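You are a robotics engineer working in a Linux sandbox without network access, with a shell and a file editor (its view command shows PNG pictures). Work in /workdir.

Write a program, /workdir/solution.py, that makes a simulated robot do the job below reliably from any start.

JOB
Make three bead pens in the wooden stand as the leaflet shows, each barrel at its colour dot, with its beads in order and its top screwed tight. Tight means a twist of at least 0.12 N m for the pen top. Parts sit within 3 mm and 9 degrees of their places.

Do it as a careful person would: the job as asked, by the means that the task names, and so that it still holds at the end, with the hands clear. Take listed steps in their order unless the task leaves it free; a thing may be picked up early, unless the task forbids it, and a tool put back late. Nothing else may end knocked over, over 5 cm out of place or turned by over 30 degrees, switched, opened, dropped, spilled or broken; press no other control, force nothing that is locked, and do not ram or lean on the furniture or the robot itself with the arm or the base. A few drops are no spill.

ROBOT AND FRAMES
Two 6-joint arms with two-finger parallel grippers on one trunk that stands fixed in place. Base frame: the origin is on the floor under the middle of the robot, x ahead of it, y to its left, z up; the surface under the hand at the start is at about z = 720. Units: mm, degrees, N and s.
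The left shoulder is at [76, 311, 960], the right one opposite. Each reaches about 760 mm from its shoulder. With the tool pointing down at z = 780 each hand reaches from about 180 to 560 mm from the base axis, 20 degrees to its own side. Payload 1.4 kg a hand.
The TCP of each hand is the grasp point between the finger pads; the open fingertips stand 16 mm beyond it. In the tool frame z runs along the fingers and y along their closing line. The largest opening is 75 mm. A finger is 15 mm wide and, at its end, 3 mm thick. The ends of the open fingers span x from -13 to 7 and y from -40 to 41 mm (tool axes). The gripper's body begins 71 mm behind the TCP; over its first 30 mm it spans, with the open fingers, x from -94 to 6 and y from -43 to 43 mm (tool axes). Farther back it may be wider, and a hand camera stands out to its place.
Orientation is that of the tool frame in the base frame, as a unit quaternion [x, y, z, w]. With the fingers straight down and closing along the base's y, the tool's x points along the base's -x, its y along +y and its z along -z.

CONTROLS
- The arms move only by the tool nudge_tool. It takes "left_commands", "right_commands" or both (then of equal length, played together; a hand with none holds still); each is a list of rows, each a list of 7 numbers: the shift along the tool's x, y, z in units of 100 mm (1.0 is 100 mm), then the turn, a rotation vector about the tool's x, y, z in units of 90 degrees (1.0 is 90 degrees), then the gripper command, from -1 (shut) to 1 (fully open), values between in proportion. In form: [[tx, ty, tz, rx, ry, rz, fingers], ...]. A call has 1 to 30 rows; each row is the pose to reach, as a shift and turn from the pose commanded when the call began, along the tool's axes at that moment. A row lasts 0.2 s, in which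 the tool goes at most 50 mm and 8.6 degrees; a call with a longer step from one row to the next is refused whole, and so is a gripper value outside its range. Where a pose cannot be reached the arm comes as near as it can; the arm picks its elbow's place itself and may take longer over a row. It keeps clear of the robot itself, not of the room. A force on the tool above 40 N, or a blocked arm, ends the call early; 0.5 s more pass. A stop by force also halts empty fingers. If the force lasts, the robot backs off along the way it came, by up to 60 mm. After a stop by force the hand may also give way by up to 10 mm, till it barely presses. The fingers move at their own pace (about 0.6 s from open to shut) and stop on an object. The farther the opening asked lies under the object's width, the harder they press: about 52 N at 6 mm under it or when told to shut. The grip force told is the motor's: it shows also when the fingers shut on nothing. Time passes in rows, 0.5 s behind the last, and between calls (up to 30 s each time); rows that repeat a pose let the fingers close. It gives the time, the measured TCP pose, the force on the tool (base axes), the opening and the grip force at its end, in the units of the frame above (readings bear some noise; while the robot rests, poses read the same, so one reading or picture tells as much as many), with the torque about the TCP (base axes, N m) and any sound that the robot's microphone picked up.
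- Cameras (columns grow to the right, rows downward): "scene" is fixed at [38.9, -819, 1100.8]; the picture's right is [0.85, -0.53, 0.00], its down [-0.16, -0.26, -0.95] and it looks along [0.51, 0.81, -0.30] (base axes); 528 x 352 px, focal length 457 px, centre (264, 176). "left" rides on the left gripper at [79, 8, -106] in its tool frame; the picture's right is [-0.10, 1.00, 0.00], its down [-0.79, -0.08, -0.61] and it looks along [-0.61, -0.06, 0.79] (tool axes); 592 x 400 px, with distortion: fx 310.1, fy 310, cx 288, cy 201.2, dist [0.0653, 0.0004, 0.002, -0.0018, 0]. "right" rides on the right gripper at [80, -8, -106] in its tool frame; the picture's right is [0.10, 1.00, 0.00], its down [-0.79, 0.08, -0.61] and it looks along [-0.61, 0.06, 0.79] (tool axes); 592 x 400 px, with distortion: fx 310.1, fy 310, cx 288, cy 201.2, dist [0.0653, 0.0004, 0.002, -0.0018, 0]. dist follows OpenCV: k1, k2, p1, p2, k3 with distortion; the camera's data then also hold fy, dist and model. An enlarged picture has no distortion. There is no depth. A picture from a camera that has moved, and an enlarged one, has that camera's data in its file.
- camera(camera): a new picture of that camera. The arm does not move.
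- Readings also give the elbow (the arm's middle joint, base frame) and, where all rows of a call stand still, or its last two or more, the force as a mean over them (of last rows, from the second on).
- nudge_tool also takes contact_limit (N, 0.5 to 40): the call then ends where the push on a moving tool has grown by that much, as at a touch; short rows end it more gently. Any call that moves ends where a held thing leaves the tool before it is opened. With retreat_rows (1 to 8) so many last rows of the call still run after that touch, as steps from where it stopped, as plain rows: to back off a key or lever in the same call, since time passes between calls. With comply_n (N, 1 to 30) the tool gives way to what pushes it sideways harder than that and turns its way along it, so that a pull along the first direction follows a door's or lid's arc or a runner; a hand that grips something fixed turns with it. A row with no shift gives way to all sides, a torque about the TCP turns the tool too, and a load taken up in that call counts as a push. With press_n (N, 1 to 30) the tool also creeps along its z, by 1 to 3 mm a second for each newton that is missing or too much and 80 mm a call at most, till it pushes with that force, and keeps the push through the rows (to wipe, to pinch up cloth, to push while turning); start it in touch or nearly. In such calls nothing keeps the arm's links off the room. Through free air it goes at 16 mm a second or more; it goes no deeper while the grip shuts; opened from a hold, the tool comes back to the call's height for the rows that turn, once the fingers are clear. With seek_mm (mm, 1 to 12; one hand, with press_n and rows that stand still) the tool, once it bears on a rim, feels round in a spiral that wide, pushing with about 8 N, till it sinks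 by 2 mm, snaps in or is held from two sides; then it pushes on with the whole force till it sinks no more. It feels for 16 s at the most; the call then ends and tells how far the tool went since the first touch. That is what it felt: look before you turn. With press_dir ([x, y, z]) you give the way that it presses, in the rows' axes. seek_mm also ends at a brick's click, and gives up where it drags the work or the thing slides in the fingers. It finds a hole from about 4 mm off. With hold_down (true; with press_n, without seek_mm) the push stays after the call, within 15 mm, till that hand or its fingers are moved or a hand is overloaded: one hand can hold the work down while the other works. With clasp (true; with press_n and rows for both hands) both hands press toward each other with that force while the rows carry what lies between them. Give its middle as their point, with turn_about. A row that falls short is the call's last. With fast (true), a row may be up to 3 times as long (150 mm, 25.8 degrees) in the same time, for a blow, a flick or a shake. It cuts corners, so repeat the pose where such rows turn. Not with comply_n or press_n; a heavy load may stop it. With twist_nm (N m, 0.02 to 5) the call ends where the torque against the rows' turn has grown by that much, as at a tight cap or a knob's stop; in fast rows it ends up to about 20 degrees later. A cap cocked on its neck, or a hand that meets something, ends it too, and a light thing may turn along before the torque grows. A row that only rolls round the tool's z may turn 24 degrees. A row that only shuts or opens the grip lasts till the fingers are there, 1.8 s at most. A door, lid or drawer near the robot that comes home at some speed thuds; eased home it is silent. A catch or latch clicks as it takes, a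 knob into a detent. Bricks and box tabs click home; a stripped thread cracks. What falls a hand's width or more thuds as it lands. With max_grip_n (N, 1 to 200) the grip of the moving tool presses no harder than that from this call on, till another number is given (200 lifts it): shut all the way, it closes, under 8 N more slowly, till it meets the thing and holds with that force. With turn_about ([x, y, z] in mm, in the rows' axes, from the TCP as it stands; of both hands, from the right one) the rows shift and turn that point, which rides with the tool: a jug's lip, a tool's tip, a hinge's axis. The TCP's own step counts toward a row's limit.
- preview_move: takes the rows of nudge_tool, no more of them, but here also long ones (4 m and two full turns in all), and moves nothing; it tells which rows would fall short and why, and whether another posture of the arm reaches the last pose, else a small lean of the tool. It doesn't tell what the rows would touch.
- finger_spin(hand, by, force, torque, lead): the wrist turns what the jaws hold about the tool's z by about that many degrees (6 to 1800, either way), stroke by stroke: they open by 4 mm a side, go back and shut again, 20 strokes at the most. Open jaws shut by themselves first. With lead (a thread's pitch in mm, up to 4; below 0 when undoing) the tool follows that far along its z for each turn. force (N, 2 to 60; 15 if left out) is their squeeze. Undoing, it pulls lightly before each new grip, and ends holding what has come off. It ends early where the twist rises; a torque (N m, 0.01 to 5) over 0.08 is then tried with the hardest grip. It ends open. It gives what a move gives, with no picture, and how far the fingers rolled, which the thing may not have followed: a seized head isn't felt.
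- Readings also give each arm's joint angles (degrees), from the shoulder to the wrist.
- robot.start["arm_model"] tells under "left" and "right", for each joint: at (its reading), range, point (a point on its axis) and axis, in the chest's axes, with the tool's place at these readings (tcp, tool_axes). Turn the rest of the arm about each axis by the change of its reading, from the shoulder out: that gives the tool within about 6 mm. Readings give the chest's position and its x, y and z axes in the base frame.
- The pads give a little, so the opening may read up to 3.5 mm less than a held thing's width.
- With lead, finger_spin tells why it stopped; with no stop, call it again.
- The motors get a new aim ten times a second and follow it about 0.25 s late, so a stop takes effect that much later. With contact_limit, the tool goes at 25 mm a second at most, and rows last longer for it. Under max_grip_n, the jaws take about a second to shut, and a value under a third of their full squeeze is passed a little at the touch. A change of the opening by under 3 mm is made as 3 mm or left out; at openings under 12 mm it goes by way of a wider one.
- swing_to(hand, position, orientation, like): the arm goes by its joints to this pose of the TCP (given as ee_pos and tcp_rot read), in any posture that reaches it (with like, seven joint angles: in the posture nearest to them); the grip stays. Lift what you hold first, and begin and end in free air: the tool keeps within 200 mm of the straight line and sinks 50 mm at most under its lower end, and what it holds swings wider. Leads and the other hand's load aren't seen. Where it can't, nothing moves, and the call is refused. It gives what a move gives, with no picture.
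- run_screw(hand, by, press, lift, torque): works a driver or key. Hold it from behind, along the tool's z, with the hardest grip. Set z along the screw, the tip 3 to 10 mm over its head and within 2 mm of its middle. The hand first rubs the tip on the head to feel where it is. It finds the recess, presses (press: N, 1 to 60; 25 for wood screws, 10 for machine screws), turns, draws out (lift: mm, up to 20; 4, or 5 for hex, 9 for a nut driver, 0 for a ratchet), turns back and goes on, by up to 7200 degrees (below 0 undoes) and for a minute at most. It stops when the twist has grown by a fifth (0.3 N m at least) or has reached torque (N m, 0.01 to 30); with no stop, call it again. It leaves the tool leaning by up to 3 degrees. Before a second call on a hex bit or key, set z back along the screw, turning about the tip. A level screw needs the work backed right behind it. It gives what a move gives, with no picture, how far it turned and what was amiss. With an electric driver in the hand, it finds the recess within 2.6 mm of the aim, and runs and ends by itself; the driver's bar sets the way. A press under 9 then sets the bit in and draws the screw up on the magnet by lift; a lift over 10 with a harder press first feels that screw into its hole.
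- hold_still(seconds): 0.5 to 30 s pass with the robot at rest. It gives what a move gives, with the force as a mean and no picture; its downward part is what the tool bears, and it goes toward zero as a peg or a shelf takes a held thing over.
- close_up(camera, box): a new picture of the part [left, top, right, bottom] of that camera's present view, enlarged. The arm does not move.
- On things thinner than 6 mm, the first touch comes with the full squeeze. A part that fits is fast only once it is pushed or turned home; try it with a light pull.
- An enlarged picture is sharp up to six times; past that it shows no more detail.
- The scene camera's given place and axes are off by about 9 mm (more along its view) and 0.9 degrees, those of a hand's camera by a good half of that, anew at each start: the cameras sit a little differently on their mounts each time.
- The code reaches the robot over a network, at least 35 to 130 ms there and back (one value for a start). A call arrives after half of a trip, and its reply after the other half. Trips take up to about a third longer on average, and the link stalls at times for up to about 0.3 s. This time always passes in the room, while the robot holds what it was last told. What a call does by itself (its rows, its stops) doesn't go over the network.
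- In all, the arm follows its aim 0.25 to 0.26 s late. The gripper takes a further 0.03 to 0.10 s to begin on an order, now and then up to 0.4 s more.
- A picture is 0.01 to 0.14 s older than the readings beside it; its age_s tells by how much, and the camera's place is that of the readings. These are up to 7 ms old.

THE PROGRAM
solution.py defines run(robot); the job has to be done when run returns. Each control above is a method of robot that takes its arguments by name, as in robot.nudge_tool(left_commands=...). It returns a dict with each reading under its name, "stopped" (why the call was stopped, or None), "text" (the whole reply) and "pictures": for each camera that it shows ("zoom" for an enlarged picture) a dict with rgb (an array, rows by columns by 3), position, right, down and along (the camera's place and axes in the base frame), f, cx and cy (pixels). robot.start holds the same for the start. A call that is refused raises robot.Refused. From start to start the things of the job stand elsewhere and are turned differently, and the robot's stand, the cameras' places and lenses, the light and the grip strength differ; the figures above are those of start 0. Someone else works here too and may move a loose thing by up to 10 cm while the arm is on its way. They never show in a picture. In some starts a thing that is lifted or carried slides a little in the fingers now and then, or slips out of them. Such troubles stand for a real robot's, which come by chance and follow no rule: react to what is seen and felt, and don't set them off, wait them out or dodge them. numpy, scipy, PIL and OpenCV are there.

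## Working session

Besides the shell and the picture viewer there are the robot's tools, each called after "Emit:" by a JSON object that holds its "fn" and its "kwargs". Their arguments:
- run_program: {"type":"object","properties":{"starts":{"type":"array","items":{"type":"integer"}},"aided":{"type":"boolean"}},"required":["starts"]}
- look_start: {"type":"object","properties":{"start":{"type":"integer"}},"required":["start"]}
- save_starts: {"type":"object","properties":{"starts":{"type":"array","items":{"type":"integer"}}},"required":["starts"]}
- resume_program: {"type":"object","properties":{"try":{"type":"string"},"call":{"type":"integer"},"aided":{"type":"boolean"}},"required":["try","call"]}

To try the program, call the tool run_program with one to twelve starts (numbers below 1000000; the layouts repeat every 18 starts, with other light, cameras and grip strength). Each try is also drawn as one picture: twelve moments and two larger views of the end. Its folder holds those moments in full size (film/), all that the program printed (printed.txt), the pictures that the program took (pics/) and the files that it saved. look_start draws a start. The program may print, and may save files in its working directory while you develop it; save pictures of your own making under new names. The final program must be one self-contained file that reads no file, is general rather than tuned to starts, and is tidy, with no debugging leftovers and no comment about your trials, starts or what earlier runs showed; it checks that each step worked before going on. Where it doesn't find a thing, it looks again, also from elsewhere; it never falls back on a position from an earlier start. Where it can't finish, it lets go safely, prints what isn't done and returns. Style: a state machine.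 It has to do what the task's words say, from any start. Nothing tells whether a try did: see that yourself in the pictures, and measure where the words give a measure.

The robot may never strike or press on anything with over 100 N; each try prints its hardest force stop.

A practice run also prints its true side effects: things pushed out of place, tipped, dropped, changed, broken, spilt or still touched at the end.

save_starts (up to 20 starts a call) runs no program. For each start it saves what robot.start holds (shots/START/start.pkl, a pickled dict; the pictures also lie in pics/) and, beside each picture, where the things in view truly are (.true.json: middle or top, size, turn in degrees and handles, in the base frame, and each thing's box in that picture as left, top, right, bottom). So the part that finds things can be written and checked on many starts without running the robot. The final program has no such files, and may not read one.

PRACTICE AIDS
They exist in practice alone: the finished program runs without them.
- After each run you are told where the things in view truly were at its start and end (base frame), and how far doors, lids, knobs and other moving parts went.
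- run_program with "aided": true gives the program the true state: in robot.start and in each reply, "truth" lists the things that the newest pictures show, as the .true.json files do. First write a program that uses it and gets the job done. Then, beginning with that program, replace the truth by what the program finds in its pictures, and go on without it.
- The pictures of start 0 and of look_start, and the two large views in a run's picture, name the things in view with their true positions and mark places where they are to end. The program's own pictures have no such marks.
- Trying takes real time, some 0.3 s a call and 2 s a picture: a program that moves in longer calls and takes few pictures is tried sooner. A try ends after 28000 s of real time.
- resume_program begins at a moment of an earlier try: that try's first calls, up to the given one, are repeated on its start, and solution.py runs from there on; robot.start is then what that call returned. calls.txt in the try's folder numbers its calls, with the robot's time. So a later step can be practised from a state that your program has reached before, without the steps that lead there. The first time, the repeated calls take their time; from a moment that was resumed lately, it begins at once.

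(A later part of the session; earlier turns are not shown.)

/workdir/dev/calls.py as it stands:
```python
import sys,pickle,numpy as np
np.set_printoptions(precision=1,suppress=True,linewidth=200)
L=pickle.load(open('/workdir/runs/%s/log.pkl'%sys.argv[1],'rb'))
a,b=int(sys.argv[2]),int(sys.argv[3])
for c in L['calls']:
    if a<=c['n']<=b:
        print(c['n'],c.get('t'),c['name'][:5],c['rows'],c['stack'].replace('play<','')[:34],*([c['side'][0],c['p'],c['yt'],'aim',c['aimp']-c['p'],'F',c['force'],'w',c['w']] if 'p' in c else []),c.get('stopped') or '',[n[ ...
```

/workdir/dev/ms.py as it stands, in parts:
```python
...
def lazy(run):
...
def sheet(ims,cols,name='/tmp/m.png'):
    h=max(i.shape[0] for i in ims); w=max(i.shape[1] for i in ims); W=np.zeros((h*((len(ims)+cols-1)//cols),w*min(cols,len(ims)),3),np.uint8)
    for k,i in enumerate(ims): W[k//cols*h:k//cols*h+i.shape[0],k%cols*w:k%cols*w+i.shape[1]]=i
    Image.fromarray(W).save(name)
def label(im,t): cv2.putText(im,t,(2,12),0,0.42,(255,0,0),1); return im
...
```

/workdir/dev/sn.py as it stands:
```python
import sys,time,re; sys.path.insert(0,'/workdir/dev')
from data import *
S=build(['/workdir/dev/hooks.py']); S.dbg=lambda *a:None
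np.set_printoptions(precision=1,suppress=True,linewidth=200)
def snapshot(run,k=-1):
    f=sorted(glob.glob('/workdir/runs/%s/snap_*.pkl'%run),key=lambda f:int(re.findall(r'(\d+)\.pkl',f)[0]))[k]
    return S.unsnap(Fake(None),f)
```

Emit:
{"fn": "run_program", "kwargs": {"starts": [109,110,111,113,116,117,119,120,121,122,123,124], "aided": false}}

```text
start 109: the program ran to its end; ended at 2188 s after 1399 calls; force stops 0; side effects: none; picture: runs/041_start109/film.png
truly, at the start (base frame, mm): pen barrel middle [495.0, -370.0, 796.0], turned -90.0 degrees; round bead middle [365.0, 195.0, 733.0], turned -90.0 degrees; faceted bead middle [312.0, -264.0, 733.0], turned 11.0 degrees; flat bead middle [294.0, 342.0, 730.0], turned 135.0 degrees; round bead middle [443.0, 118.0, 733.0], turned -49.0 degrees; pen barrel middle [495.0, -270.0, 796.0], turned -90.0 degrees; round bead middle [320.0, -189.0, 733.0], turned 26.0 degrees; flat bead middle [330.0, 131.0, 730.0], turned 151.0 degrees; round bead middle [400.0, 314.0, 733.0], turned 110.0 degrees; faceted bead middle [365.0, 140.0, 733.0], turned -90.0 degrees; pen barrel middle [495.0, -320.0, 796.0], turned -90.0 degrees; faceted bead middle [310.0, 234.0, 733.0], turned -10.0 degrees; round bead middle [466.0, 232.0, 733.0], turned -177.0 degrees; flat bead middle [365.0, 250.0, 730.0], turned -90.0 degrees; pen top middle [324.0, -15.0, 733.0], turned 77.0 degrees; pen top middle [264.0, -56.0, 733.0], turned 180.0 degrees
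truly, at the end (base frame, mm): pen barrel middle [414.0, 22.0, 802.0], turned -64.0 degrees; round bead middle [412.0, -51.0, 845.0], turned -137.0 degrees; flat bead middle [413.0, 22.0, 848.0], turned 52.0 degrees; round bead middle [412.0, 22.0, 859.0], turned -77.0 degrees; pen barrel middle [414.0, -50.0, 802.0], turned -34.0 degrees; round bead middle [413.0, -51.0, 823.0], turned 20.0 degrees; flat bead middle [412.0, -51.0, 834.0], turned 156.0 degrees; round bead middle [413.0, 22.0, 823.0], turned 60.0 degrees; faceted bead middle [411.0, -51.0, 859.0], turned -153.0 degrees; pen barrel middle [415.0, -119.0, 802.0], turned -57.0 degrees; faceted bead middle [414.0, -119.0, 823.0], turned -53.0 degrees; round bead middle [414.0, -119.0, 837.0], turned 133.0 degrees; round bead middle [414.0, -119.0, 851.0], turned -27.0 degrees; flat bead middle [413.0, -119.0, 862.0], turned -120.0 degrees; pen top middle [411.0, 23.0, 872.0], turned -91.0 degrees; pen top middle [410.0, -51.0, 872.0], turned 81.0 degrees
Trouble: the white part does not go on the teal pen
Trouble: the white part does not go on the teal pen
Trouble: the top part does not come over the rod of the teal pen

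start 110: the program ran to its end; ended at 2557 s after 1524 calls; force stops 0; side effects: none; picture: runs/041_start110/film.png
truly, at the start (base frame, mm): pen barrel middle [495.0, -370.0, 796.0], turned -90.0 degrees; round bead middle [365.0, 195.0, 733.0], turned -90.0 degrees; flat bead middle [307.0, 313.0, 730.0], turned 136.0 degrees; round bead middle [479.0, 130.0, 733.0], turned 74.0 degrees; round bead middle [289.0, -215.0, 733.0], turned -54.0 degrees; flat bead middle [314.0, 98.0, 730.0], turned -4.0 degrees; round bead middle [465.0, 306.0, 733.0], turned 20.0 degrees; faceted bead middle [365.0, 140.0, 733.0], turned -90.0 degrees; pen barrel middle [495.0, -320.0, 796.0], turned -90.0 degrees; faceted bead middle [305.0, 195.0, 733.0], turned -90.0 degrees; round bead middle [403.0, 173.0, 733.0], turned -68.0 degrees; flat bead middle [342.0, 272.0, 730.0], turned -172.0 degrees; pen top middle [248.0, 78.0, 726.0], turned -85.0 degrees; pen top middle [301.0, -23.0, 733.0], turned 83.0 degrees; pen top middle [275.0, -65.0, 733.0], turned -27.0 degrees; pen stand middle [415.0, -50.0, 746.0], turned -90.0 degrees
truly, at the end (base frame, mm): pen barrel middle [414.0, 20.0, 802.0], turned -66.0 degrees; round bead middle [413.0, -52.0, 845.0], turned -124.0 degrees; flat bead middle [413.0, 21.0, 848.0], turned 63.0 degrees; round bead middle [412.0, 21.0, 859.0], turned -35.0 degrees; pen barrel middle [414.0, -51.0, 802.0], turned -34.0 degrees; flat bead middle [413.0, -52.0, 834.0], turned -23.0 degrees; round bead middle [413.0, 21.0, 823.0], turned -36.0 degrees; faceted bead middle [412.0, -52.0, 859.0], turned -110.0 degrees; pen barrel middle [414.0, -120.0, 802.0], turned -55.0 degrees; faceted bead middle [414.0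, -120.0, 823.0], turned -119.0 degrees; round bead middle [413.0, -121.0, 837.0], turned -96.0 degrees; round bead middle [413.0, -121.0, 851.0], turned -69.0 degrees; flat bead middle [412.0, -121.0, 862.0], turned 142.0 degrees; pen top middle [411.0, -120.0, 872.0], turned 157.0 degrees; pen top middle [411.0, 22.0, 872.0], turned 146.0 degrees; pen top middle [412.0, -52.0, 872.0], turned -146.0 degrees
Trouble: the right hand has no room to turn

start 111: the program ran to its end; ended at 3725 s after 2351 calls; force stops 0; side effects: none; picture: runs/041_start111/film.png
truly, at the start (base frame, mm): pen barrel middle [445.0, -370.0, 796.0], turned -90.0 degrees; round bead middle [317.0, 183.0, 733.0], turned -102.0 degrees; faceted bead middle [239.0, -265.0, 733.0], turned 99.0 degrees; flat bead middle [276.0, 286.0, 730.0], turned -169.0 degrees; round bead middle [427.0, 129.0, 733.0], turned 169.0 degrees; pen barrel middle [445.0, -270.0, 796.0], turned -90.0 degrees; flat bead middle [255.0, 140.0, 730.0], turned -90.0 degrees; round bead middle [416.0, 282.0, 733.0], turned 57.0 degrees; faceted bead middle [345.0, 99.0, 733.0], turned -44.0 degrees; pen barrel middle [445.0, -320.0, 796.0], turned -90.0 degrees; faceted bead middle [255.0, 195.0, 733.0], turned -90.0 degrees; round bead middle [410.0, 217.0, 733.0], turned -24.0 degrees; round bead middle [196.0, -408.0, 727.0], turned 106.0 degrees; flat bead middle [315.0, 250.0, 730.0], turned -90.0 degrees; pen top middle [275.0, 39.0, 733.0], turned 169.0 degrees; pen top middle [214.0, -42.0, 733.0], turned 110.0 degrees
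truly, at the end (base frame, mm): pen barrel middle [366.0, 19.0, 802.0], turned -79.0 degrees; round bead middle [366.0, -46.0, 845.0], turned -154.0 degrees; flat bead middle [367.0, 19.0, 848.0], turned 93.0 degrees; round bead middle [368.0, 19.0, 859.0], turned 132.0 degrees; pen barrel middle [365.0, -48.0, 802.0], turned -13.0 degrees; round bead middle [366.0, -47.0, 823.0], turned 146.0 degrees; flat bead middle [366.0, -47.0, 834.0], turned -133.0 degrees; round bead middle [367.0, 19.0, 823.0], turned 6.0 degrees; faceted bead middle [367.0, -46.0, 859.0], turned -45.0 degrees; pen barrel middle [471.0, -116.0, 732.0], turned 93.0 degrees; faceted bead middle [493.0, -112.0, 730.0], turned 95.0 degrees; round bead middle [507.0, -110.0, 729.0], turned 98.0 degrees; round bead middle [521.0, -108.0, 728.0], turned -79.0 degrees; flat bead middle [532.0, -107.0, 728.0], turned -83.0 degrees; pen top middle [367.0, -45.0, 872.0], turned 23.0 degrees; pen top middle [542.0, -105.0, 727.0], turned -100.0 degrees
Trouble: the blue part did not come between the fingers
Trouble: the yellow part does not go on the purple pen
Trouble: the rod of the teal pen is not to be seen
Trouble: the rod of the teal pen is not to be seen
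Trouble: the top part does not go on the purple pen
Trouble: the top part has turned in the fingers
Trouble: the top part slipped out
Trouble: no black part is to be found
Trouble: no black part is to be found
Trouble: no black part is to be found
Trouble: the right hand has no room to turn
Not done: the purple pen.

start 113: the program ran to its end; ended at 2131 s after 1328 calls; force stops 0; side effects: none; picture: runs/041_start113/film.png
truly, at the start (base frame, mm): pen barrel middle [495.0, -320.0, 796.0], turned -90.0 degrees; round bead middle [395.0, 225.0, 733.0], turned -137.0 degrees; faceted bead middle [300.0, -260.0, 733.0], turned -90.0 degrees; flat bead middle [309.0, 336.0, 730.0], turned -150.0 degrees; round bead middle [476.0, 155.0, 733.0], turned 60.0 degrees; pen barrel middle [495.0, -220.0, 796.0], turned -90.0 degrees; round bead middle [340.0, -229.0, 733.0], turned -105.0 degrees; flat bead middle [321.0, 197.0, 730.0], turned 115.0 degrees; round bead middle [455.0, 331.0, 733.0], turned 25.0 degrees; faceted bead middle [379.0, 163.0, 733.0], turned 18.0 degrees; pen barrel middle [495.0, -270.0, 796.0], turned -90.0 degrees; faceted bead middle [331.0, 266.0, 733.0], turned -50.0 degrees; round bead middle [455.0, 237.0, 733.0], turned -38.0 degrees; round bead middle [284.0, -296.0, 733.0], turned 145.0 degrees; flat bead middle [355.0, 319.0, 730.0], turned -136.0 degrees; pen top middle [247.0, 125.0, 727.0], turned -19.0 degrees
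truly, at the end (base frame, mm): pen barrel middle [413.0, 72.0, 802.0], turned -77.0 degrees; round bead middle [412.0, 72.0, 823.0], turned -178.0 degrees; faceted bead middle [412.0, 72.0, 837.0], turned -78.0 degrees; flat bead middle [411.0, 73.0, 848.0], turned 157.0 degrees; round bead middle [411.0, 73.0, 859.0], turned 28.0 degrees; pen barrel middle [416.0, 3.0, 802.0], turned -76.0 degrees; round bead middle [416.0, 3.0, 823.0], turned -110.0 degrees; flat bead middle [416.0, 4.0, 834.0], turned 30.0 degrees; round bead middle [416.0, 5.0, 845.0], turned -67.0 degrees; faceted bead middle [416.0, 5.0, 859.0], turned -23.0 degrees; pen barrel middle [414.0, -68.0, 802.0], turned -109.0 degrees; faceted bead middle [414.0, -67.0, 823.0], turned -139.0 degrees; round bead middle [414.0, -68.0, 837.0], turned -130.0 degrees; round bead middle [413.0, -67.0, 851.0], turned 109.0 degrees; flat bead middle [413.0, -67.0, 862.0], turned -145.0 degrees; pen top middle [413.0, -67.0, 872.0], turned 165.0 degrees
Trouble: the top part does not go on the purple pen

start 116: the program ran to its end; ended at 2912 s after 1835 calls; force stops 0; side effects: none; picture: runs/041_start116/film.png
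truly, at the start (base frame, mm): pen barrel middle [495.0, -220.0, 796.0], turned -90.0 degrees; round bead middle [347.0, 334.0, 733.0], turned 28.0 degrees; faceted bead middle [308.0, -121.0, 733.0], turned 8.0 degrees; flat bead middle [322.0, 379.0, 730.0], turned -71.0 degrees; round bead middle [412.0, 230.0, 733.0], turned -56.0 degrees; pen barrel middle [495.0, -120.0, 796.0], turned -90.0 degrees; round bead middle [268.0, -42.0, 733.0], turned 8.0 degrees; flat bead middle [320.0, 258.0, 730.0], turned 152.0 degrees; round bead middle [419.0, 460.0, 733.0], turned 91.0 degrees; faceted bead middle [364.0, 257.0, 733.0], turned -17.0 degrees; pen barrel middle [495.0, -170.0, 796.0], turned -90.0 degrees; faceted bead middle [305.0, 345.0, 733.0], turned -90.0 degrees; round bead middle [453.0, 323.0, 733.0], turned 158.0 degrees; round bead middle [285.0, -210.0, 733.0], turned -30.0 degrees; flat bead middle [388.0, 372.0, 730.0], turned 76.0 degrees; pen top middle [296.0, 191.0, 733.0], turned 48.0 degrees
truly, at the end (base frame, mm): pen barrel middle [414.0, 170.0, 802.0], turned -79.0 degrees; round bead middle [415.0, 99.0, 845.0], turned -53.0 degrees; faceted bead middle [412.0, 169.0, 837.0], turned 51.0 degrees; flat bead middle [411.0, 169.0, 848.0], turned -158.0 degrees; round bead middle [411.0, 169.0, 859.0], turned -24.0 degrees; pen barrel middle [416.0, 100.0, 802.0], turned -89.0 degrees; round bead middle [415.0, 99.0, 823.0], turned 11.0 degrees; flat bead middle [415.0, 99.0, 834.0], turned 105.0 degrees; round bead middle [413.0, 169.0, 823.0], turned 22.0 degrees; faceted bead middle [414.0, 99.0, 859.0], turned -86.0 degrees; pen barrel middle [416.0, 29.0, 802.0], turned -119.0 degrees; faceted bead middle [416.0, 29.0,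 823.0], turned 159.0 degrees; round bead middle [416.0, 28.0, 837.0], turned 63.0 degrees; round bead middle [416.0, 28.0, 851.0], turned -72.0 degrees; flat bead middle [417.0, 28.0, 862.0], turned -40.0 degrees; pen top middle [411.0, 169.0, 872.0], turned -128.0 degrees
Trouble: the left arm did not get through
Trouble: the yellow part does not go on the purple pen
Trouble: the yellow part does not go on the purple pen
Trouble: the yellow part is not where it was
Trouble: the left hand is not to be seen from the side
Trouble: the left hand is not to be seen from the side
Trouble: the left hand is not to be seen from the side
Trouble: the left hand is not to be seen from the side
Trouble: the top part slipped out

start 117: the program ran to its end; ended at 3663 s after 2375 calls; force stops 0; side effects: none; picture: runs/041_start117/film.png
truly, at the start (base frame, mm): pen barrel middle [595.0, -220.0, 796.0], turned -90.0 degrees; round bead middle [481.0, 344.0, 733.0], turned 167.0 degrees; faceted bead middle [426.0, -168.0, 733.0], turned 86.0 degrees; flat bead middle [411.0, 491.0, 730.0], turned -27.0 degrees; round bead middle [498.0, 242.0, 733.0], turned 30.0 degrees; pen barrel middle [595.0, -120.0, 796.0], turned -90.0 degrees; round bead middle [356.0, -65.0, 733.0], turned -65.0 degrees; flat bead middle [395.0, 304.0, 730.0], turned 134.0 degrees; round bead middle [498.0, 387.0, 733.0], turned -31.0 degrees; faceted bead middle [454.0, 302.0, 733.0], turned 103.0 degrees; pen barrel middle [595.0, -170.0, 796.0], turned -90.0 degrees; faceted bead middle [436.0, 351.0, 733.0], turned -176.0 degrees; round bead middle [564.0, 362.0, 733.0], turned -157.0 degrees; round bead middle [438.0, -265.0, 733.0], turned 70.0 degrees; flat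 bead middle [480.0, 424.0, 730.0], turned -81.0 degrees; pen top middle [346.0, 147.0, 726.0], turned -80.0 degrees
truly, at the end (base frame, mm): pen barrel middle [521.0, 193.0, 802.0], turned -78.0 degrees; round bead middle [526.0, 120.0, 845.0], turned 141.0 degrees; faceted bead middle [519.0, 194.0, 837.0], turned 120.0 degrees; flat bead middle [518.0, 194.0, 848.0], turned -90.0 degrees; round bead middle [518.0, 194.0, 859.0], turned 12.0 degrees; pen barrel middle [525.0, 121.0, 802.0], turned -95.0 degrees; round bead middle [525.0, 121.0, 823.0], turned -58.0 degrees; flat bead middle [526.0, 120.0, 834.0], turned 101.0 degrees; round bead middle [519.0, 193.0, 823.0], turned -66.0 degrees; faceted bead middle [526.0, 120.0, 859.0], turned 147.0 degrees; pen barrel middle [525.0, 51.0, 802.0], turned 28.0 degrees; faceted bead middle [525.0, 51.0, 823.0], turned -164.0 degrees; round bead middle [526.0, 50.0, 837.0], turned -119.0 degrees; round bead middle [526.0, 49.0, 851.0], turned -160.0 degrees; flat bead middle [526.0, 49.0, 862.0], turned 56.0 degrees; pen top middle [527.0, 49.0, 872.0], turned 176.0 degrees
Trouble: the gold part does not go on the teal pen
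Trouble: the gold part does not go on the pink pen
Trouble: the top part did not come between the fingers
Trouble: the top part did not come between the fingers
Trouble: the left hand has no room to turn
Trouble: the left hand has no room to turn
Trouble: the fingers did not close on the purple barrel
Trouble: the fingers did not close on the purple barrel
Trouble: the top of the purple pen does not get tight
Trouble: the top of the purple pen does not get tight
Trouble: the top of the purple pen does not get tight
Trouble: the left hand has no room to turn
Trouble: the fingers did not close on the purple barrel
Trouble: the fingers did not close on the purple barrel
Not done: the purple pen.

start 119: the program ran to its end; ended at 3327 s after 1953 calls; force stops 0; side effects: none; picture: runs/041_start119/film.png
truly, at the start (base frame, mm): pen barrel middle [445.0, -270.0, 796.0], turned -90.0 degrees; round bead middle [315.0, 295.0, 733.0], turned -90.0 degrees; flat bead middle [266.0, 373.0, 730.0], turned -164.0 degrees; round bead middle [403.0, 202.0, 733.0], turned -23.0 degrees; pen barrel middle [445.0, -170.0, 796.0], turned -90.0 degrees; round bead middle [237.0, -127.0, 733.0], turned 160.0 degrees; flat bead middle [277.0, 187.0, 730.0], turned -111.0 degrees; round bead middle [420.0, 403.0, 733.0], turned -167.0 degrees; faceted bead middle [320.0, 216.0, 733.0], turned 96.0 degrees; pen barrel middle [445.0, -220.0, 796.0], turned -90.0 degrees; faceted bead middle [255.0, 295.0, 733.0], turned -90.0 degrees; round bead middle [408.0, 286.0, 733.0], turned -91.0 degrees; round bead middle [259.0, -327.0, 733.0], turned -64.0 degrees; flat bead middle [315.0, 427.0, 730.0], turned 165.0 degrees; pen top middle [289.0, 127.0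, 733.0], turned -52.0 degrees; pen top middle [227.0, 108.0, 733.0], turned -103.0 degrees
truly, at the end (base frame, mm): pen barrel middle [366.0, 122.0, 802.0], turned -79.0 degrees; round bead middle [370.0, 52.0, 845.0], turned 90.0 degrees; faceted bead middle [365.0, 123.0, 837.0], turned 109.0 degrees; flat bead middle [439.0, 112.0, 730.0], turned -128.0 degrees; round bead middle [404.0, 202.0, 733.0], turned -23.0 degrees; pen barrel middle [369.0, 51.0, 802.0], turned -73.0 degrees; round bead middle [369.0, 52.0, 823.0], turned 167.0 degrees; flat bead middle [370.0, 52.0, 834.0], turned 166.0 degrees; round bead middle [365.0, 123.0, 823.0], turned 135.0 degrees; faceted bead middle [371.0, 52.0, 859.0], turned -134.0 degrees; pen barrel middle [365.0, -20.0, 802.0], turned -57.0 degrees; faceted bead middle [365.0, -21.0, 823.0], turned -96.0 degrees; round bead middle [364.0, -22.0, 837.0], turned -149.0 degrees; round bead middle [364.0, -22.0, 851.0], turned 26.0 degrees; flat bead middle [364.0, -22.0, 862.0], turned 82.0 degrees; pen top middle [372.0, 52.0, 872.0], turned -57.0 degrees
Trouble: the left hand is not to be seen from the side
Trouble: the left hand is not to be seen from the side
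Trouble: the left hand is not to be seen from the side
Trouble: the gold part did not come between the fingers
Trouble: the left hand is not to be seen from the side
Trouble: the left hand is not to be seen from the side
Trouble: the left hand is not to be seen from the side
Trouble: the left hand is not to be seen from the side
Trouble: the left hand is not to be seen from the side
Trouble: the left hand is not to be seen from the side
Trouble: the green part did not come between the fingers
Trouble: the fingers did not stay on the top of the teal pen
Trouble: the left hand has no room to turn
Not done: the pink pen.

start 120: the program ran to its end; ended at 2101 s after 1397 calls; force stops 0; side effects: none; picture: runs/041_start120/film.png
truly, at the start (base frame, mm): pen barrel middle [595.0, -320.0, 796.0], turned -90.0 degrees; round bead middle [452.0, 261.0, 733.0], turned 149.0 degrees; faceted bead middle [431.0, -299.0, 733.0], turned 21.0 degrees; flat bead middle [435.0, 377.0, 730.0], turned 160.0 degrees; round bead middle [562.0, 184.0, 733.0], turned -52.0 degrees; pen barrel middle [595.0, -220.0, 796.0], turned -90.0 degrees; round bead middle [396.0, -168.0, 733.0], turned 98.0 degrees; flat bead middle [410.0, 158.0, 730.0], turned -23.0 degrees; round bead middle [511.0, 356.0, 733.0], turned -142.0 degrees; faceted bead middle [490.0, 179.0, 733.0], turned -163.0 degrees; pen barrel middle [595.0, -270.0, 796.0], turned -90.0 degrees; faceted bead middle [418.0, 280.0, 733.0], turned 12.0 degrees; round bead middle [510.0, 274.0, 733.0], turned 30.0 degrees; round bead middle [356.0, -392.0, 733.0], turned -9.0 degrees; flat bead middle [465.0, 300.0, 730.0], turned -90.0 degrees; pen top middle [342.0, 124.0, 727.0], turned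 -63.0 degrees
truly, at the end (base frame, mm): pen barrel middle [515.0, 70.0, 802.0], turned -71.0 degrees; round bead middle [513.0, -3.0, 845.0], turned 101.0 degrees; faceted bead middle [513.0, 70.0, 837.0], turned 71.0 degrees; flat bead middle [513.0, 70.0, 848.0], turned 105.0 degrees; round bead middle [512.0, 70.0, 859.0], turned -44.0 degrees; pen barrel middle [515.0, -2.0, 802.0], turned -35.0 degrees; flat bead middle [513.0, -2.0, 834.0], turned -46.0 degrees; round bead middle [514.0, 70.0, 823.0], turned 164.0 degrees; faceted bead middle [512.0, -3.0, 859.0], turned 161.0 degrees; pen barrel middle [515.0, -71.0, 802.0], turned -69.0 degrees; faceted bead middle [514.0, -71.0, 823.0], turned -15.0 degrees; round bead middle [514.0, -71.0, 837.0], turned -17.0 degrees; round bead middle [513.0, -71.0, 851.0], turned 47.0 degrees; flat bead middle [513.0, -71.0, 862.0], turned 153.0 degrees; pen top middle [511.0, -3.0, 872.0], turned -150.0 degrees; pen top middle [512.0, 71.0, 872.0], turned -16.0 degrees

start 121: the program ran to its end; ended at 2275 s after 1403 calls; force stops 0; side effects: none; picture: runs/041_start121/film.png
truly, at the start (base frame, mm): pen barrel middle [445.0, -220.0, 796.0], turned -90.0 degrees; round bead middle [315.0, 345.0, 733.0], turned -90.0 degrees; faceted bead middle [293.0, -167.0, 733.0], turned -134.0 degrees; flat bead middle [262.0, 497.0, 730.0], turned -53.0 degrees; round bead middle [402.0, 292.0, 733.0], turned -3.0 degrees; pen barrel middle [445.0, -120.0, 796.0], turned -90.0 degrees; round bead middle [237.0, -54.0, 733.0], turned 17.0 degrees; flat bead middle [264.0, 280.0, 730.0], turned 17.0 degrees; round bead middle [406.0, 483.0, 733.0], turned -78.0 degrees; faceted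 bead middle [315.0, 290.0, 733.0], turned -90.0 degrees; pen barrel middle [445.0, -170.0, 796.0], turned -90.0 degrees; faceted bead middle [267.0, 326.0, 733.0], turned -66.0 degrees; round bead middle [375.0, 345.0, 733.0], turned -90.0 degrees; flat bead middle [344.0, 449.0, 730.0], turned -99.0 degrees; pen top middle [198.0, 186.0, 727.0], turned -89.0 degrees; pen top middle [292.0, 149.0, 733.0], turned -115.0 degrees
truly, at the end (base frame, mm): pen barrel middle [364.0, 172.0, 802.0], turned -78.0 degrees; round bead middle [363.0, 98.0, 845.0], turned -143.0 degrees; faceted bead middle [363.0, 173.0, 837.0], turned -120.0 degrees; round bead middle [362.0, 174.0, 859.0], turned -20.0 degrees; flat bead middle [363.0, 174.0, 848.0], turned 0.0 degrees; round bead middle [364.0, 173.0, 823.0], turned -135.0 degrees; faceted bead middle [362.0, 98.0, 859.0], turned -142.0 degrees; faceted bead middle [366.0, 33.0, 823.0], turned -97.0 degrees; round bead middle [366.0, 34.0, 837.0], turned -164.0 degrees; round bead middle [366.0, 34.0, 851.0], turned 131.0 degrees; flat bead middle [366.0, 35.0, 862.0], turned 171.0 degrees; pen top middle [366.0, 35.0, 872.0], turned -95.0 degrees; pen top middle [362.0, 98.0, 872.0], turned 71.0 degrees; pen top middle [361.0, 175.0, 872.0], turned -172.0 degrees; yellow t-shirt middle [390.0, 690.0, 752.0], its own corners (two of the hem, then the upper outer ends) [[394.0, 611.0, 721.0], [391.0, 683.0, 721.0], [494.0, 729.0, 721.0], [315.0, 629.0, 721.0]], the middle of its top edge [415.0, 784.0, 722.0], 21% lying open; pen stand middle [366.0, 101.0, 746.0], turned -90.0 degrees

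start 122: the program ran to its end; ended at 2820 s after 1805 calls; force stops 0; side effects: none; picture: runs/041_start122/film.png
truly, at the start (base frame, mm): pen barrel middle [545.0, -370.0, 796.0], turned -90.0 degrees; round bead middle [405.0, 177.0, 733.0], turned 90.0 degrees; faceted bead middle [308.0, -233.0, 733.0], turned -11.0 degrees; flat bead middle [352.0, 269.0, 730.0], turned -120.0 degrees; round bead middle [523.0, 113.0, 733.0], turned -72.0 degrees; pen barrel middle [545.0, -270.0, 796.0], turned -90.0 degrees; round bead middle [343.0, -210.0, 733.0], turned 40.0 degrees; flat bead middle [342.0, 110.0, 730.0], turned 9.0 degrees; round bead middle [451.0, 298.0, 733.0], turned -157.0 degrees; faceted bead middle [419.0, 88.0, 733.0], turned -118.0 degrees; pen barrel middle [545.0, -320.0, 796.0], turned -90.0 degrees; faceted bead middle [355.0, 195.0, 733.0], turned -90.0 degrees; round bead middle [518.0, 165.0, 733.0], turned -161.0 degrees; round bead middle [291.0, -369.0, 727.0], turned 38.0 degrees; flat bead middle [383.0, 308.0, 730.0], turned -162.0 degrees; pen top middle [318.0, 46.0, 733.0], turned 77.0 degrees
truly, at the end (base frame, mm): pen barrel middle [464.0, 19.0, 802.0], turned -79.0 degrees; round bead middle [465.0, -55.0, 845.0], turned 73.0 degrees; faceted bead middle [462.0, 18.0, 837.0], turned -18.0 degrees; flat bead middle [462.0, 18.0, 848.0], turned 167.0 degrees; round bead middle [461.0, 18.0, 859.0], turned -93.0 degrees; pen barrel middle [466.0, -52.0, 802.0], turned -34.0 degrees; round bead middle [465.0, -54.0, 823.0], turned 64.0 degrees; flat bead middle [465.0, -54.0, 834.0], turned -6.0 degrees; round bead middle [463.0, 18.0, 823.0], turned 170.0 degrees; faceted bead middle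 [464.0, -55.0, 859.0], turned -112.0 degrees; pen barrel middle [468.0, -121.0, 802.0], turned -67.0 degrees; faceted bead middle [469.0, -122.0, 823.0], turned -128.0 degrees; round bead middle [469.0, -122.0, 837.0], turned 146.0 degrees; round bead middle [469.0, -122.0, 851.0], turned 96.0 degrees; flat bead middle [469.0, -123.0, 862.0], turned 76.0 degrees; pen top middle [461.0, 17.0, 872.0], turned -97.0 degrees
Trouble: the white part does not go on the pink pen
Trouble: the white part does not go on the pink pen
Trouble: the gold part is not where it was
Trouble: the fingers did not close on the top part
Trouble: the right hand has no room to turn
Trouble: the right hand has no room to turn

start 123: the program ran to its end; ended at 2819 s after 2035 calls; force stops 0; side effects: none; picture: runs/041_start123/film.png
truly, at the start (base frame, mm): pen barrel middle [645.0, -270.0, 796.0], turned -90.0 degrees; round bead middle [492.0, 311.0, 733.0], turned -36.0 degrees; faceted bead middle [452.0, -251.0, 733.0], turned -105.0 degrees; flat bead middle [456.0, 385.0, 730.0], turned -131.0 degrees; round bead middle [619.0, 206.0, 733.0], turned 37.0 degrees; pen barrel middle [645.0, -170.0, 796.0], turned -90.0 degrees; round bead middle [416.0, -194.0, 733.0], turned -42.0 degrees; flat bead middle [455.0, 240.0, 730.0], turned -90.0 degrees; round bead middle [623.0, 339.0, 733.0], turned 72.0 degrees; faceted bead middle [491.0, 266.0, 733.0], turned -67.0 degrees; pen barrel middle [645.0, -220.0, 796.0], turned -90.0 degrees; faceted bead middle [455.0, 295.0, 733.0], turned -90.0 degrees; round bead middle [565.0, 324.0, 733.0], turned 37.0 degrees; round bead middle [464.0, -361.0, 733.0], turned 148.0 degrees; flat bead middle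 [521.0, 369.0, 730.0], turned -139.0 degrees; pen top middle [421.0, 86.0, 733.0], turned 73.0 degrees
truly, at the end (base frame, mm): pen barrel middle [564.0, 122.0, 802.0], turned -77.0 degrees; round bead middle [564.0, 123.0, 823.0], turned -64.0 degrees; faceted bead middle [564.0, 123.0, 837.0], turned -58.0 degrees; flat bead middle [562.0, 49.0, 834.0], turned 159.0 degrees; round bead middle [563.0, 124.0, 859.0], turned 21.0 degrees; pen barrel middle [564.0, 49.0, 802.0], turned -42.0 degrees; flat bead middle [563.0, 123.0, 848.0], turned -119.0 degrees; round bead middle [562.0, 49.0, 845.0], turned 10.0 degrees; faceted bead middle [561.0, 48.0, 859.0], turned -26.0 degrees; faceted bead middle [564.0, -19.0, 823.0], turned -142.0 degrees; round bead middle [564.0, -19.0, 837.0], turned -12.0 degrees; round bead middle [563.0, -18.0, 851.0], turned -158.0 degrees; flat bead middle [563.0, -18.0, 862.0], turned -64.0 degrees; pen top middle [563.0, -18.0, 872.0], turned -48.0 degrees; pen top middle [563.0, 125.0, 872.0], turned -167.0 degrees; pen top middle [561.0, 48.0, 872.0], turned 121.0 degrees
Trouble: the purple part does not go on the purple pen
Trouble: the black part does not come over the rod of the purple pen
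Trouble: the left hand has no room to turn
Trouble: the right hand has no room to turn

start 124: the program ran to its end; ended at 2952 s after 1891 calls; force stops 0; side effects: none; picture: runs/041_start124/film.png
truly, at the start (base frame, mm): pen barrel middle [595.0, -420.0, 796.0], turned -90.0 degrees; round bead middle [465.0, 145.0, 733.0], turned -90.0 degrees; faceted bead middle [370.0, -363.0, 733.0], turned -42.0 degrees; flat bead middle [407.0, 255.0, 730.0], turned -121.0 degrees; round bead middle [485.0, 41.0, 733.0], turned -119.0 degrees; pen barrel middle [595.0, -320.0, 796.0], turned -90.0 degrees; round bead middle [445.0, -324.0, 733.0], turned -160.0 degrees; flat bead middle [392.0, 34.0, 730.0], turned -157.0 degrees; round bead middle [577.0, 176.0, 733.0], turned 75.0 degrees; faceted bead middle [465.0, 90.0, 733.0], turned -90.0 degrees; pen barrel middle [595.0, -370.0, 796.0], turned -90.0 degrees; faceted bead middle [424.0, 157.0, 733.0], turned -62.0 degrees; round bead middle [509.0, 110.0, 733.0], turned 155.0 degrees; round bead middle [444.0, -497.0, 733.0], turned -155.0 degrees; flat bead middle [465.0, 200.0, 730.0], turned -90.0 degrees; pen top middle [345.0, -73.0, 726.0], turned 106.0 degrees
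truly, at the end (base frame, mm): round bead middle [513.0, -28.0, 823.0], turned -137.0 degrees; flat bead middle [512.0, -28.0, 848.0], turned 138.0 degrees; round bead middle [512.0, -28.0, 859.0], turned -143.0 degrees; pen barrel middle [517.0, -102.0, 802.0], turned -45.0 degrees; flat bead middle [517.0, -103.0, 834.0], turned -173.0 degrees; round bead middle [518.0, -103.0, 845.0], turned 30.0 degrees; faceted bead middle [518.0, -104.0, 859.0], turned -129.0 degrees; pen barrel middle [516.0, -172.0, 802.0], turned -68.0 degrees; faceted bead middle [517.0, -172.0, 823.0], turned -51.0 degrees; round bead middle [517.0, -173.0, 837.0], turned 156.0 degrees; round bead middle [517.0, -173.0, 851.0], turned -83.0 degrees; flat bead middle [517.0, -174.0, 862.0], turned 108.0 degrees; pen top middle [516.0, -174.0, 872.0], turned 170.0 degrees; pen top middle [511.0, -28.0, 872.0], turned 69.0 degrees; pen top middle [518.0, -104.0, 872.0], turned -171.0 degrees; yellow t-shirt middle [540.0, 490.0, 752.0], its own corners (two of the hem, then the upper outer ends) [[544.0, 411.0, 721.0], [541.0, 483.0, 721.0], [644.0, 529.0, 721.0], [465.0, 429.0, 721.0]], the middle of its top edge [565.0, 584.0, 722.0], 21% lying open
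Trouble: the yellow part does not go on the purple pen
Trouble: the yellow part does not go on the purple pen
Trouble: the fingers did not close on the gold part
Trouble: the fingers did not stay on the top of the purple pen
Trouble: the left hand has no room to turn
```

```bash
cd /workdir; grep -n "TROUBLE" runs/041_start111/dbg.txt; awk '$1>=880' runs/041_start111/dbg.txt | sed -n '1,/no black part/p' | cut -c1-200 | grep -v "  rod \|bead below" | tail -150
```

```text
94: 279 TROUBLE the blue part did not come between the fingers
286: 587 TROUBLE the yellow part does not go on the purple pen
567:1017 TROUBLE the rod of the teal pen is not to be seen
577:1026 TROUBLE the rod of the teal pen is not to be seen
685:1177 TROUBLE the top part does not go on the purple pen
724:1218 TROUBLE the top part has turned in the fingers
737:1248 TROUBLE the top part slipped out
783:1491 TROUBLE no black part is to be found
820:1695 TROUBLE no black part is to be found
857:1903 TROUBLE no black part is to be found
924:2153 TROUBLE the right hand has no room to turn
1026   held own 0.72 fingers 0.87 [-0.4  1. ] arc 3.36 [-0.5 -0.9] depth 1.0
1026   measure [0.2 0.2 0.6] hold [-0.5  0.3  0.8] tip [-10.2  -0.9   1.4] rel [ 9.9  2.1 10.3] res [3.4]
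1026 TROUBLE the rod of the teal pen is not to be seen
1026 STATE recover teal top 1600.80
1027 STATE inspect teal top 1603.20
1034 pen moved pink [-1.5  1.6  0. ]
1034 pen moved teal [-3.2 -2.3 -0. ]
1037 check teal 0.76 [ 4.6 -0.6] gap 0.13
1037 STATE resume teal top 1620.90
1037 STATE move teal top 1620.90
1038   spots 1 1.04
1038 set down [430.8 -53.8 726. ] 18.57 20 [-0. -0.  1.] [2.4 0.  6.6]
1043   down [-0.7  3.2 -1.2] [ 0.1 -0.2  6.5] 11.30
1046 STATE look_again teal top 1645.30
1049 study top [430.1 -50.6 733. ] 0.59
1052 study top [428.2 -50.7 733. ] 0.58
1055 study top [429.3 -52.  733. ] 0.53
1055   axis [0.0, 0.0, 1.0] 0.64 0.00 [0.6 0.6]
1055 STATE choose teal top 1662.20
1055 STATE fetch teal top 1662.20
1055 grip top True left [429.3 -51.8 733.1] -63.59 20 20 0.16
1060 confirm by outline top 0.58 0.16
1060 confirm top 0.58 [-0.7  3.3  0. ]
1069 low top 0.72 [ 0.6 -0.5] -0.63
1069   miss [-2.6 -1.   0. ]
1082 low top 0.73 [0.8 0. ] -0.95
1082   miss [ 1.  -0.2  0. ]
1083 grip 11.30 23.50
1085 STATE place teal top 1709.80
1092   held own 0.52 fingers 0.78 [-0.4 -1.1] arc 2.67 [-0.4 -1. ] depth 0.3
1092   measure [-0.2  1.1 -1.9] hold [-0.  -0.4  0.3] tip [-5.5 -1.4 -2.4] rel [ 6.9  0.6 13. ] res [-0.4]
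1096   hover True was 5.9
1099   held own 0.49 fingers 0.80 [ 0.  -2.5] arc 2.76 [ 0.1 -0.6] depth 0.5
1099   measure [-0.6  0.3 -2.8] hold [-0.4 -0.1  0.3] tip [-5.  -2.2 -2.6] rel [-0.2 -0.1  4.2] res [0.2]
1100   hover True was 1.1
1102   held own 0.50 fingers 0.78 [-0.  -2.6] arc 2.82 [-0.2 -0.6] depth 0.2
1102   measure [-0.6  0.5 -3.1] hold [-0.2 -0.5  0.1] tip [-5.2 -2.3 -2.8] rel [-0.4  0.3  4.5] res [0.5]
1107   hover True was 1.5
1109   held own 0.51 fingers 0.77 [-0.1 -2.2] arc 2.86 [ 0.1 -0.6] depth 0.4
1109   measure [-0.5  0.5 -2.5] hold [-0.2 -0.3  0.4] tip [-5.3 -2.1 -2.3] rel [ 0.7 -0.4  4.4] res [0.3]
1115  sunk False [-3.1  4.1  2.1]
1117   held own 0.57 fingers 0.76 [ 0.6 -1.6] arc 2.36 [ 0.2 -0.2] depth 0.4
1117   measure [-0.5 -0.5 -1.5] hold [-0.1 -0.   0.4] tip [-4.9 -0.9 -2.6] rel [-0.1 -0.1 -4.2] res [-0.4]
1119 STATE check teal top 1750.00
1120 check top 0.85 [-0.2 -2.2] gap 0.36
1120 STATE choose teal top 1750.00
1120 STATE fetch purple top 1750.00
1120 grip top True left [207.7 -43.5 733.5] -96.69 45 45 7.25
1124 confirm by outline top 0.71 0.22
1124 confirm top 0.71 [1.6 0.  0. ]
1132 low top 0.77 [ 0.4 -0.3] 0.97
1132   miss [0.9 3.1 0. ]
1133 grip 11.30 25.50
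1135 STATE place purple top 1774.80
1142   held own 0.54 fingers 0.87 [ 0.8 -2. ] arc 2.35 [ 3. -1.] depth 3.3
1142   measure [-0.6 -0.9 -2.5] hold [-1.8 -0.   2.7] tip [ 1.9  4.1 -2.3] rel [-1.6 -7.7 11.9] res [0.4]
1150   hover True was 6.9
1153   held own 0.57 fingers 0.83 [ 0.7 -2.5] arc 2.10 [ 2.7 -1.1] depth 3.0
1153   measure [-0.7 -0.7 -3.1] hold [-1.8  0.1  2.4] tip [ 2.1  4.5 -2.5] rel [-0.8  0.1  3.8] res [0.3]
1156   hover True was 1.4
1158   held own 0.58 fingers 0.82 [ 0.7 -2.7] arc 2.16 [ 2.7 -1. ] depth 3.0
1158   measure [-0.8 -0.8 -3.3] hold [-1.6  0.3  2.5] tip [ 1.7  4.3 -2.9] rel [0.5 0.3 4.2] res [-0.1]
1162   hover True was 1.0
1164   held own 0.52 fingers 0.83 [ 1.1 -3.4] arc 2.19 [ 3.  -0.6] depth 3.1
1164   measure [-0.9 -1.2 -3.6] hold [-1.6  0.1  2.7] tip [ 1.9  4.  -3.2] rel [-0.6 -0.1  3.9] res [-0.1]
1170   hover True was 1.2
1172   held own 0.55 fingers 0.84 [ 0.7 -2.4] arc 2.21 [ 2.4 -1. ] depth 2.7
1172   measure [-0.7 -0.8 -3. ] hold [-1.4 -0.1  2.3] tip [ 1.7  4.6 -2.7] rel [0.2 0.5 3.9] res [-0.2]
1175  sunk False [-0.3 -0.5  3. ]
1177   held own 0.54 fingers 0.80 [ 0.6 -1.9] arc 1.74 [ 2.8 -0.8] depth 3.0
1177   measure [-0.6 -0.7 -2.3] hold [-1.6 -0.   2.6] tip [ 2.4  2.4 -2.8] rel [-0.4  2.8 -0.5] res [0.]
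1177 TROUBLE the top part does not go on the purple pen
1177 STATE recover purple top 1820.40
1178 STATE resume purple top 1822.90
1178 STATE place purple top 1822.90
1186   held own 0.51 fingers 0.85 [ 0.3 -2.2] arc 2.03 [ 2.6 -1.1] depth 2.9
1186   measure [-0.6 -0.4 -2.9] hold [-1.6  0.1  2.4] tip [ 1.6  4.5 -2.2] rel [-1.6 -3.6 11.6] res [0.6]
1192   hover True was 3.5
1194   held own 0.55 fingers 0.83 [ 0.4 -2.4] arc 2.07 [ 2.8 -1.1] depth 3.0
1194   measure [-0.7 -0.4 -3.1] hold [-1.5  0.3  2.7] tip [ 1.9  4.6 -2.5] rel [-0.1 -0.5  4.3] res [-0.4]
1198   hover True was 0.7
1200   held own 0.52 fingers 0.82 [ 0.3 -2.9] arc 2.38 [ 2.9 -0.8] depth 3.1
1200   measure [-0.8 -0.4 -3.2] hold [-1.6  0.2  2.7] tip [ 1.9  4.4 -2.9] rel [0.1 0.2 3.9] res [0.]
1205   hover True was 1.0
1207   held own 0.55 fingers 0.83 [ 1.  -3.3] arc 2.21 [ 2.8 -1. ] depth 3.0
1207   measure [-0.9 -1.  -3.9] hold [-1.6 -0.   2.6] tip [ 2.1  4.1 -3.5] rel [-0.7 -0.2  5.2] res [-0.2]
1210   hover True was 1.4
1212   held own 0.53 fingers 0.82 [ 0.2 -3.1] arc 2.23 [ 3.  -0.8] depth 3.3
1212   measure [-0.8 -0.3 -3.5] hold [-1.8  0.2  2.8] tip [ 1.9  4.8 -2.8] rel [0.5 0.2 4. ] res [-0.1]
1216  sunk False [-1.2  0.7  3. ]
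1218 TROUBLE the top part has turned in the fingers
1218 STATE recover purple top 1866.90
1219 STATE inspect purple top 1869.40
1226 pen moved pink [-1.6  0.6  0. ]
1226 pen moved teal [-1.5 -0.2 -0. ]
1230 check black 0.23 [-4.2  3.2] gap 0.58
1234 check black 0.18 [-2.6 -8.1] gap 0.54
1239 check black 0.19 [-4.8 -4.7] gap 1.07
1245 check black 0.28 [-5.8 10.8] gap 0.53
1245 STATE resume purple top 1932.40
1245 STATE move purple top 1932.40
1246   spots 1 1.01
1246 set down [ 291.7 -112.8  726. ] -60.67 45 [-0.  0.  1.] [8.9 0.  8.9]
1248 TROUBLE the top part slipped out
1248 STATE recover purple top 1947.00
1249 STATE resume purple top 1949.20
1249 STATE look_again purple top 1949.20
1253 study top [ 286.  -102.8  733. ] None
1256 study top [ 286.  -102.8  733. ] None
1266 study top [469.9 248.9 733. ] None
1269 study top [469.9 248.9 733. ] None
1273 study top [ 374.3 -300.7  733. ] 0.48
1276 study top [ 375.3 -296.1  733. ] 0.49
1279 study top [ 378.4 -304.4  733. ] 0.44
1279   axis [0.0, 1.0, 0.0] 0.47 -0.03 [0.3 0.3]
1283 study top [225.  564.1 727. ] None
1286 study top [225.  564.1 727. ] None
1290 study top [ 451.9 -337.1  733. ] None
1294 study top [ 451.9 -337.1  733. ] None
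1294 STATE choose purple top 2045.70
1294 STATE search_table purple black 2045.70
1324 study black [ 518.2 -117.6  724. ] 0.38
1327 study black [ 521.5 -107.4  724. ] None
1331 study black [ 521.5 -107.4  724. ] None
1331   axis [-0.94, 0.34, 0.0] 0.44 -0.20 [0.4 0.4]
1334 study black [ 437.4 -187.3  730. ] None
1337 study black [ 437.4 -187.3  730. ] None
1340 study black [ 458.9 -277.4  730. ] None
1343 study black [ 458.9 -277.4  730. ] None
1346 study black [ 507.9 -113.9  724. ] None
1349 study black [ 507.9 -113.9  724. ] None
1377 study black [ 463.6 -118.9  730. ] None
1380 study black [ 463.6 -118.9  730. ] 0.35
1384 study black [ 468.6 -117.2  730. ] None
1384   axis [-0.17, 0.98, 0.0] 0.39 -0.20 [0.3 0.3]
1419 study black [ 439.3 -606.1  724. ] None
1422 study black [ 439.3 -606.1  724. ] None
1425 study black [ 479.7 -161.1  724. ] None
1428 study black [ 479.7 -161.1  724. ] None
1431 study black [ 517.8 -123.8  724. ] None
1434 study black [ 517.8 -123.8  724. ] None
1438 study black [585.9 411.  724. ] None
1441 study black [585.9 411.  724. ] None
1475 study black [ 512.5 -108.8  724. ] None
1478 study black [ 512.5 -108.8  724. ] None
1482 study black [279.  212.5 730. ] None
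1485 study black [279.  212.5 730. ] None
1488 study black [127.3 447.8 724. ] None
1491 study black [127.3 447.8 724. ] None
1491 TROUBLE no black part is to be found
```

```bash
cd /workdir/dev; cat > v1.py <<'EOF'
from ms import *
import sys
run=sys.argv[1]; a,b=int(sys.argv[2]),int(sys.argv[3]); cols=int(sys.argv[4]) if len(sys.argv)>4 else 4
L,V,view=lazy(run); ims=[]
for n in sorted(V):
    if a<=n<=b:
        im=np.array(Image.open(V[n][0]).convert('RGB').resize((400,270))); ims.append(label(im,'%d %s %s'%(n,V[n][1]['side'][0],V[n][1]['tag'])))
sheet(ims[:24],cols); print(len(ims))
EOF
python3 v1.py 041_start111 1170 1240; python3 calls.py 041_start111 1208 1250 | cut -c1-200
```

```text
21
1208 1858.7 nudge 3 trim<settle<hover<line_up l [ 356.9 -111.2  896.4] [-64.   44.6] aim [-3.   1.6 -2.1] F [ 1.7 -0.5  0.1] w 11.2  
1209 1859.9 nudge 3 trim<settle<hover<line_up l [ 355.8 -109.3  894.8] [-63.9  43.9] aim [-1.9 -0.1 -1.2] F [ 0.9 -0.5  0.7] w 11.2  
1210 1861.1 nudge 3 trim<settle<hover<line_up l [ 355.9 -109.4  894.3] [-63.9  44. ] aim [-1.8 -0.2 -0.9] F [ 2.  -2.4  0.2] w 11.2  
1211 None close 0 look<measure<line_up<thread<place  
1212 None close 0 look<measure<line_up<thread<place  
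1213 1863.3 nudge 6 dip<sink<thread<place l [ 355.7 -108.8  890.3] [-63.8  43.6] aim [ -3.6   2.1 -13.1] F [-0.6  0.9  0.7] w 11.2  
1214 1864.5 nudge 3 dip<sink<thread<place l [ 355.1 -108.   886.8] [-63.9  43.2] aim [ -3.3   1.7 -12.6] F [-0.2  0.1  1.6] w 11.2  
1215 1865.7 nudge 3 dip<sink<thread<place l [ 354.3 -108.3  885.7] [-64.   43.1] aim [ -2.9   2.3 -14.4] F [0.1 0.9 2. ] w 11.3  
1216 1866.9 nudge 3 dip<sink<thread<place l [ 354.3 -108.5  885.2] [-64.   43.1] aim [ -3.2   3.  -16.7] F [-1.2  0.7  3. ] w 11.3  
1217 None close 0 look<measure<thread<place<run  
1218 None close 0 look<measure<thread<place<run  
1219 1869.4 nudge 8 follow<go<shift<rise l [ 352.5 -105.7  906.6] [-64.3  43.1] aim [ 2.3 -2.5 18.6] F [-0.3 -0.6 -3. ] w 11.3  
1220 1874.2 nudge 21 follow<travel<park<surroundings l [253.3 408.6 962. ] [20.   5.3] aim [-7.5 -1.  -0.3] F [2.1 1.4 1.2] w 11.3  
1221 1876.5 nudge 8 follow<travel<face<surroundings r [254.4 -79.7 908.5] [14.1 29.9] aim [5.  5.6 3. ] F [-1.4 -2.1 -0.4] w 22.3  
1222 1877.7 hold_ 0 rest<look<surroundings<find_pens<i r [254.1 -79.2 908.6] [14.3 29.7] aim [5.3 5.1 3. ] F [-2.2 -2.2 -1.6] w 22.3  
1223 None close 0 look<surroundings<find_pens<inspec  
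1224 1880.9 nudge 12 follow<travel<face<surroundings r [ 313.3 -149.   909.2] [64.2 29.9] aim [2.7 2.5 1.5] F [-2.9 -1.2 -0.9] w 22.3  
1225 1882.0 hold_ 0 rest<look<surroundings<find_pens<i r [ 313.4 -148.9  909.3] [64.3 29.9] aim [2.5 2.5 1.4] F [-2.9 -0.7 -0.8] w 22.3  
1226 None close 0 look<surroundings<find_pens<inspec  
1227 1886.5 nudge 18 follow<travel<park<has_layer r [ 255.3 -407.4  959.4] [-19.9   4.7] aim [ 0.4 -4.2  3.6] F [-2.6  1.3 -2.4] w 22.3  
1228 1893.3 nudge 30 follow<travel<face<has_layer l [369.1 -58.2 932.5] [-104.6   44.2] aim [ 0.8 -3.1 -1.7] F [-4.1  3.2 -1.5] w 11.3  
1229 1894.4 hold_ 0 rest<look<has_layer<inspect<run l [369.  -58.6 932.5] [-104.7   44.3] aim [ 0.8 -2.8 -1.8] F [-4.8  2.3 -1.4] w 11.3  
1230 None close 0 look<has_layer<inspect<run<run  
1231 1900.6 nudge 27 follow<travel<park<has_layer l [252.9 408.5 960.6] [19.8  5. ] aim [-6.3 -0.3  0.7] F [ 2.1 -0.4  0.7] w 11.3  
1232 1905.8 nudge 22 follow<travel<face<has_layer r [ 332.5 -189.6  931.9] [70.1 44.5] aim [-2.3  7.7 -3.5] F [-1.6 -0.5  1.1] w 22.3  
1233 1906.9 hold_ 0 rest<look<has_layer<inspect<run r [ 332.6 -189.5  932.2] [70.4 44.5] aim [-2.5  7.6 -3.9] F [-1.7 -0.1  0.5] w 22.3  
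1234 None close 0 look<has_layer<inspect<run<run  
1235 1911.9 nudge 21 follow<travel<park<has_layer r [ 257.4 -409.3  960.3] [-19.8   5.2] aim [-0.9 -2.9  3.1] F [-2.8  1.  -1.5] w 22.3  
1236 1918.6 nudge 30 follow<travel<face<has_layer l [310.3 -75.2 931.4] [-44.4  44.5] aim [ 2.6 -9.2  3. ] F [-1.2  3.4 -0.7] w 11.3  
1237 1919.4 nudge 1 follow<travel<face<has_layer l [310.7 -76.1 931.9] [-44.4  44.7] aim [ 2.3 -8.3  2.5] F [-1.4  3.  -0.7] w 11.3  
1238 1920.5 hold_ 0 rest<look<has_layer<inspect<run l [310.6 -76.2 932. ] [-44.4  44.7] aim [ 2.3 -8.2  2.4] F [-2.4  2.5 -0.4] w 11.3  
1239 None close 0 look<has_layer<inspect<run<run  
1240 1923.1 nudge 20 follow<travel<park<has_layer l [383.9  82.5 937.5] [-27.4  34.1] aim [-136.3  326.4   23.6] F [1.  0.  0.7] w 0.0 stopped in row 6 (left hand): the held thing left the tool; the c
1241 1923.9 swing 0 resync<follow<travel<park l [383.9  82.6 937.5] [-27.4  34.1] aim [0.9 0.1 0.9] F [-1.6  0.6 -0.6] w 0.0  
1242 1927.4 nudge 14 follow<travel<park<has_layer l [256.4 408.9 960.4] [19.7  4.9] aim [-8.9 -0.1  0.7] F [ 1.9 -0.1  1.2] w 0.0  
1243 1931.3 nudge 15 follow<travel<face<has_layer r [ 298.1 -138.3  947.2] [21.5 39.5] aim [ 3.6 -2.1 -1.1] F [2.3 1.3 0.9] w 22.3  
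1244 1932.4 hold_ 0 rest<look<has_layer<inspect<run r [ 298.3 -138.1  946.9] [21.5 39.7] aim [ 3.4 -2.3 -0.8] F [1.7 1.2 1.6] w 22.3  
1245 None close 0 look<has_layer<inspect<run<run  
1246 1935.7 nudge 13 follow<travel<park<set_down r [ 256.  -407.8  958.4] [-19.2   4.9] aim [ 1.3 -3.1  4.5] F [-2.7  1.9 -2.2] w 22.3  
1247 1944.6 nudge 30 follow<travel<set_down<move l [302.4 -85.7 929. ] [-58.3  43.2] aim [ 5.4 -7.5  3. ] F [-2.7  3.1  0.7] w 0.0  
1248 1947.0 nudge 9 follow<travel<set_down<move l [ 286.  -102.8  778.6] [-60.5  44.6] aim [-1.3  2.8 -6.9] F [-0.2  0.1  1.8] w 0.0  
1249 1949.2 nudge 8 follow<go<shift<rise l [ 286.  -102.8  801.5] [-60.5  44.5] aim [ 4.  -6.2 15. ] F [-0.1 -0.2 -2.8] w 0.0  
1250 1955.6 nudge 27 follow<travel<park<study l [252.4 409.  960.8] [19.9  5.1] aim [-5.2  0.2  1.3] F [2.2 1.1 1. ] w 0.0  
```

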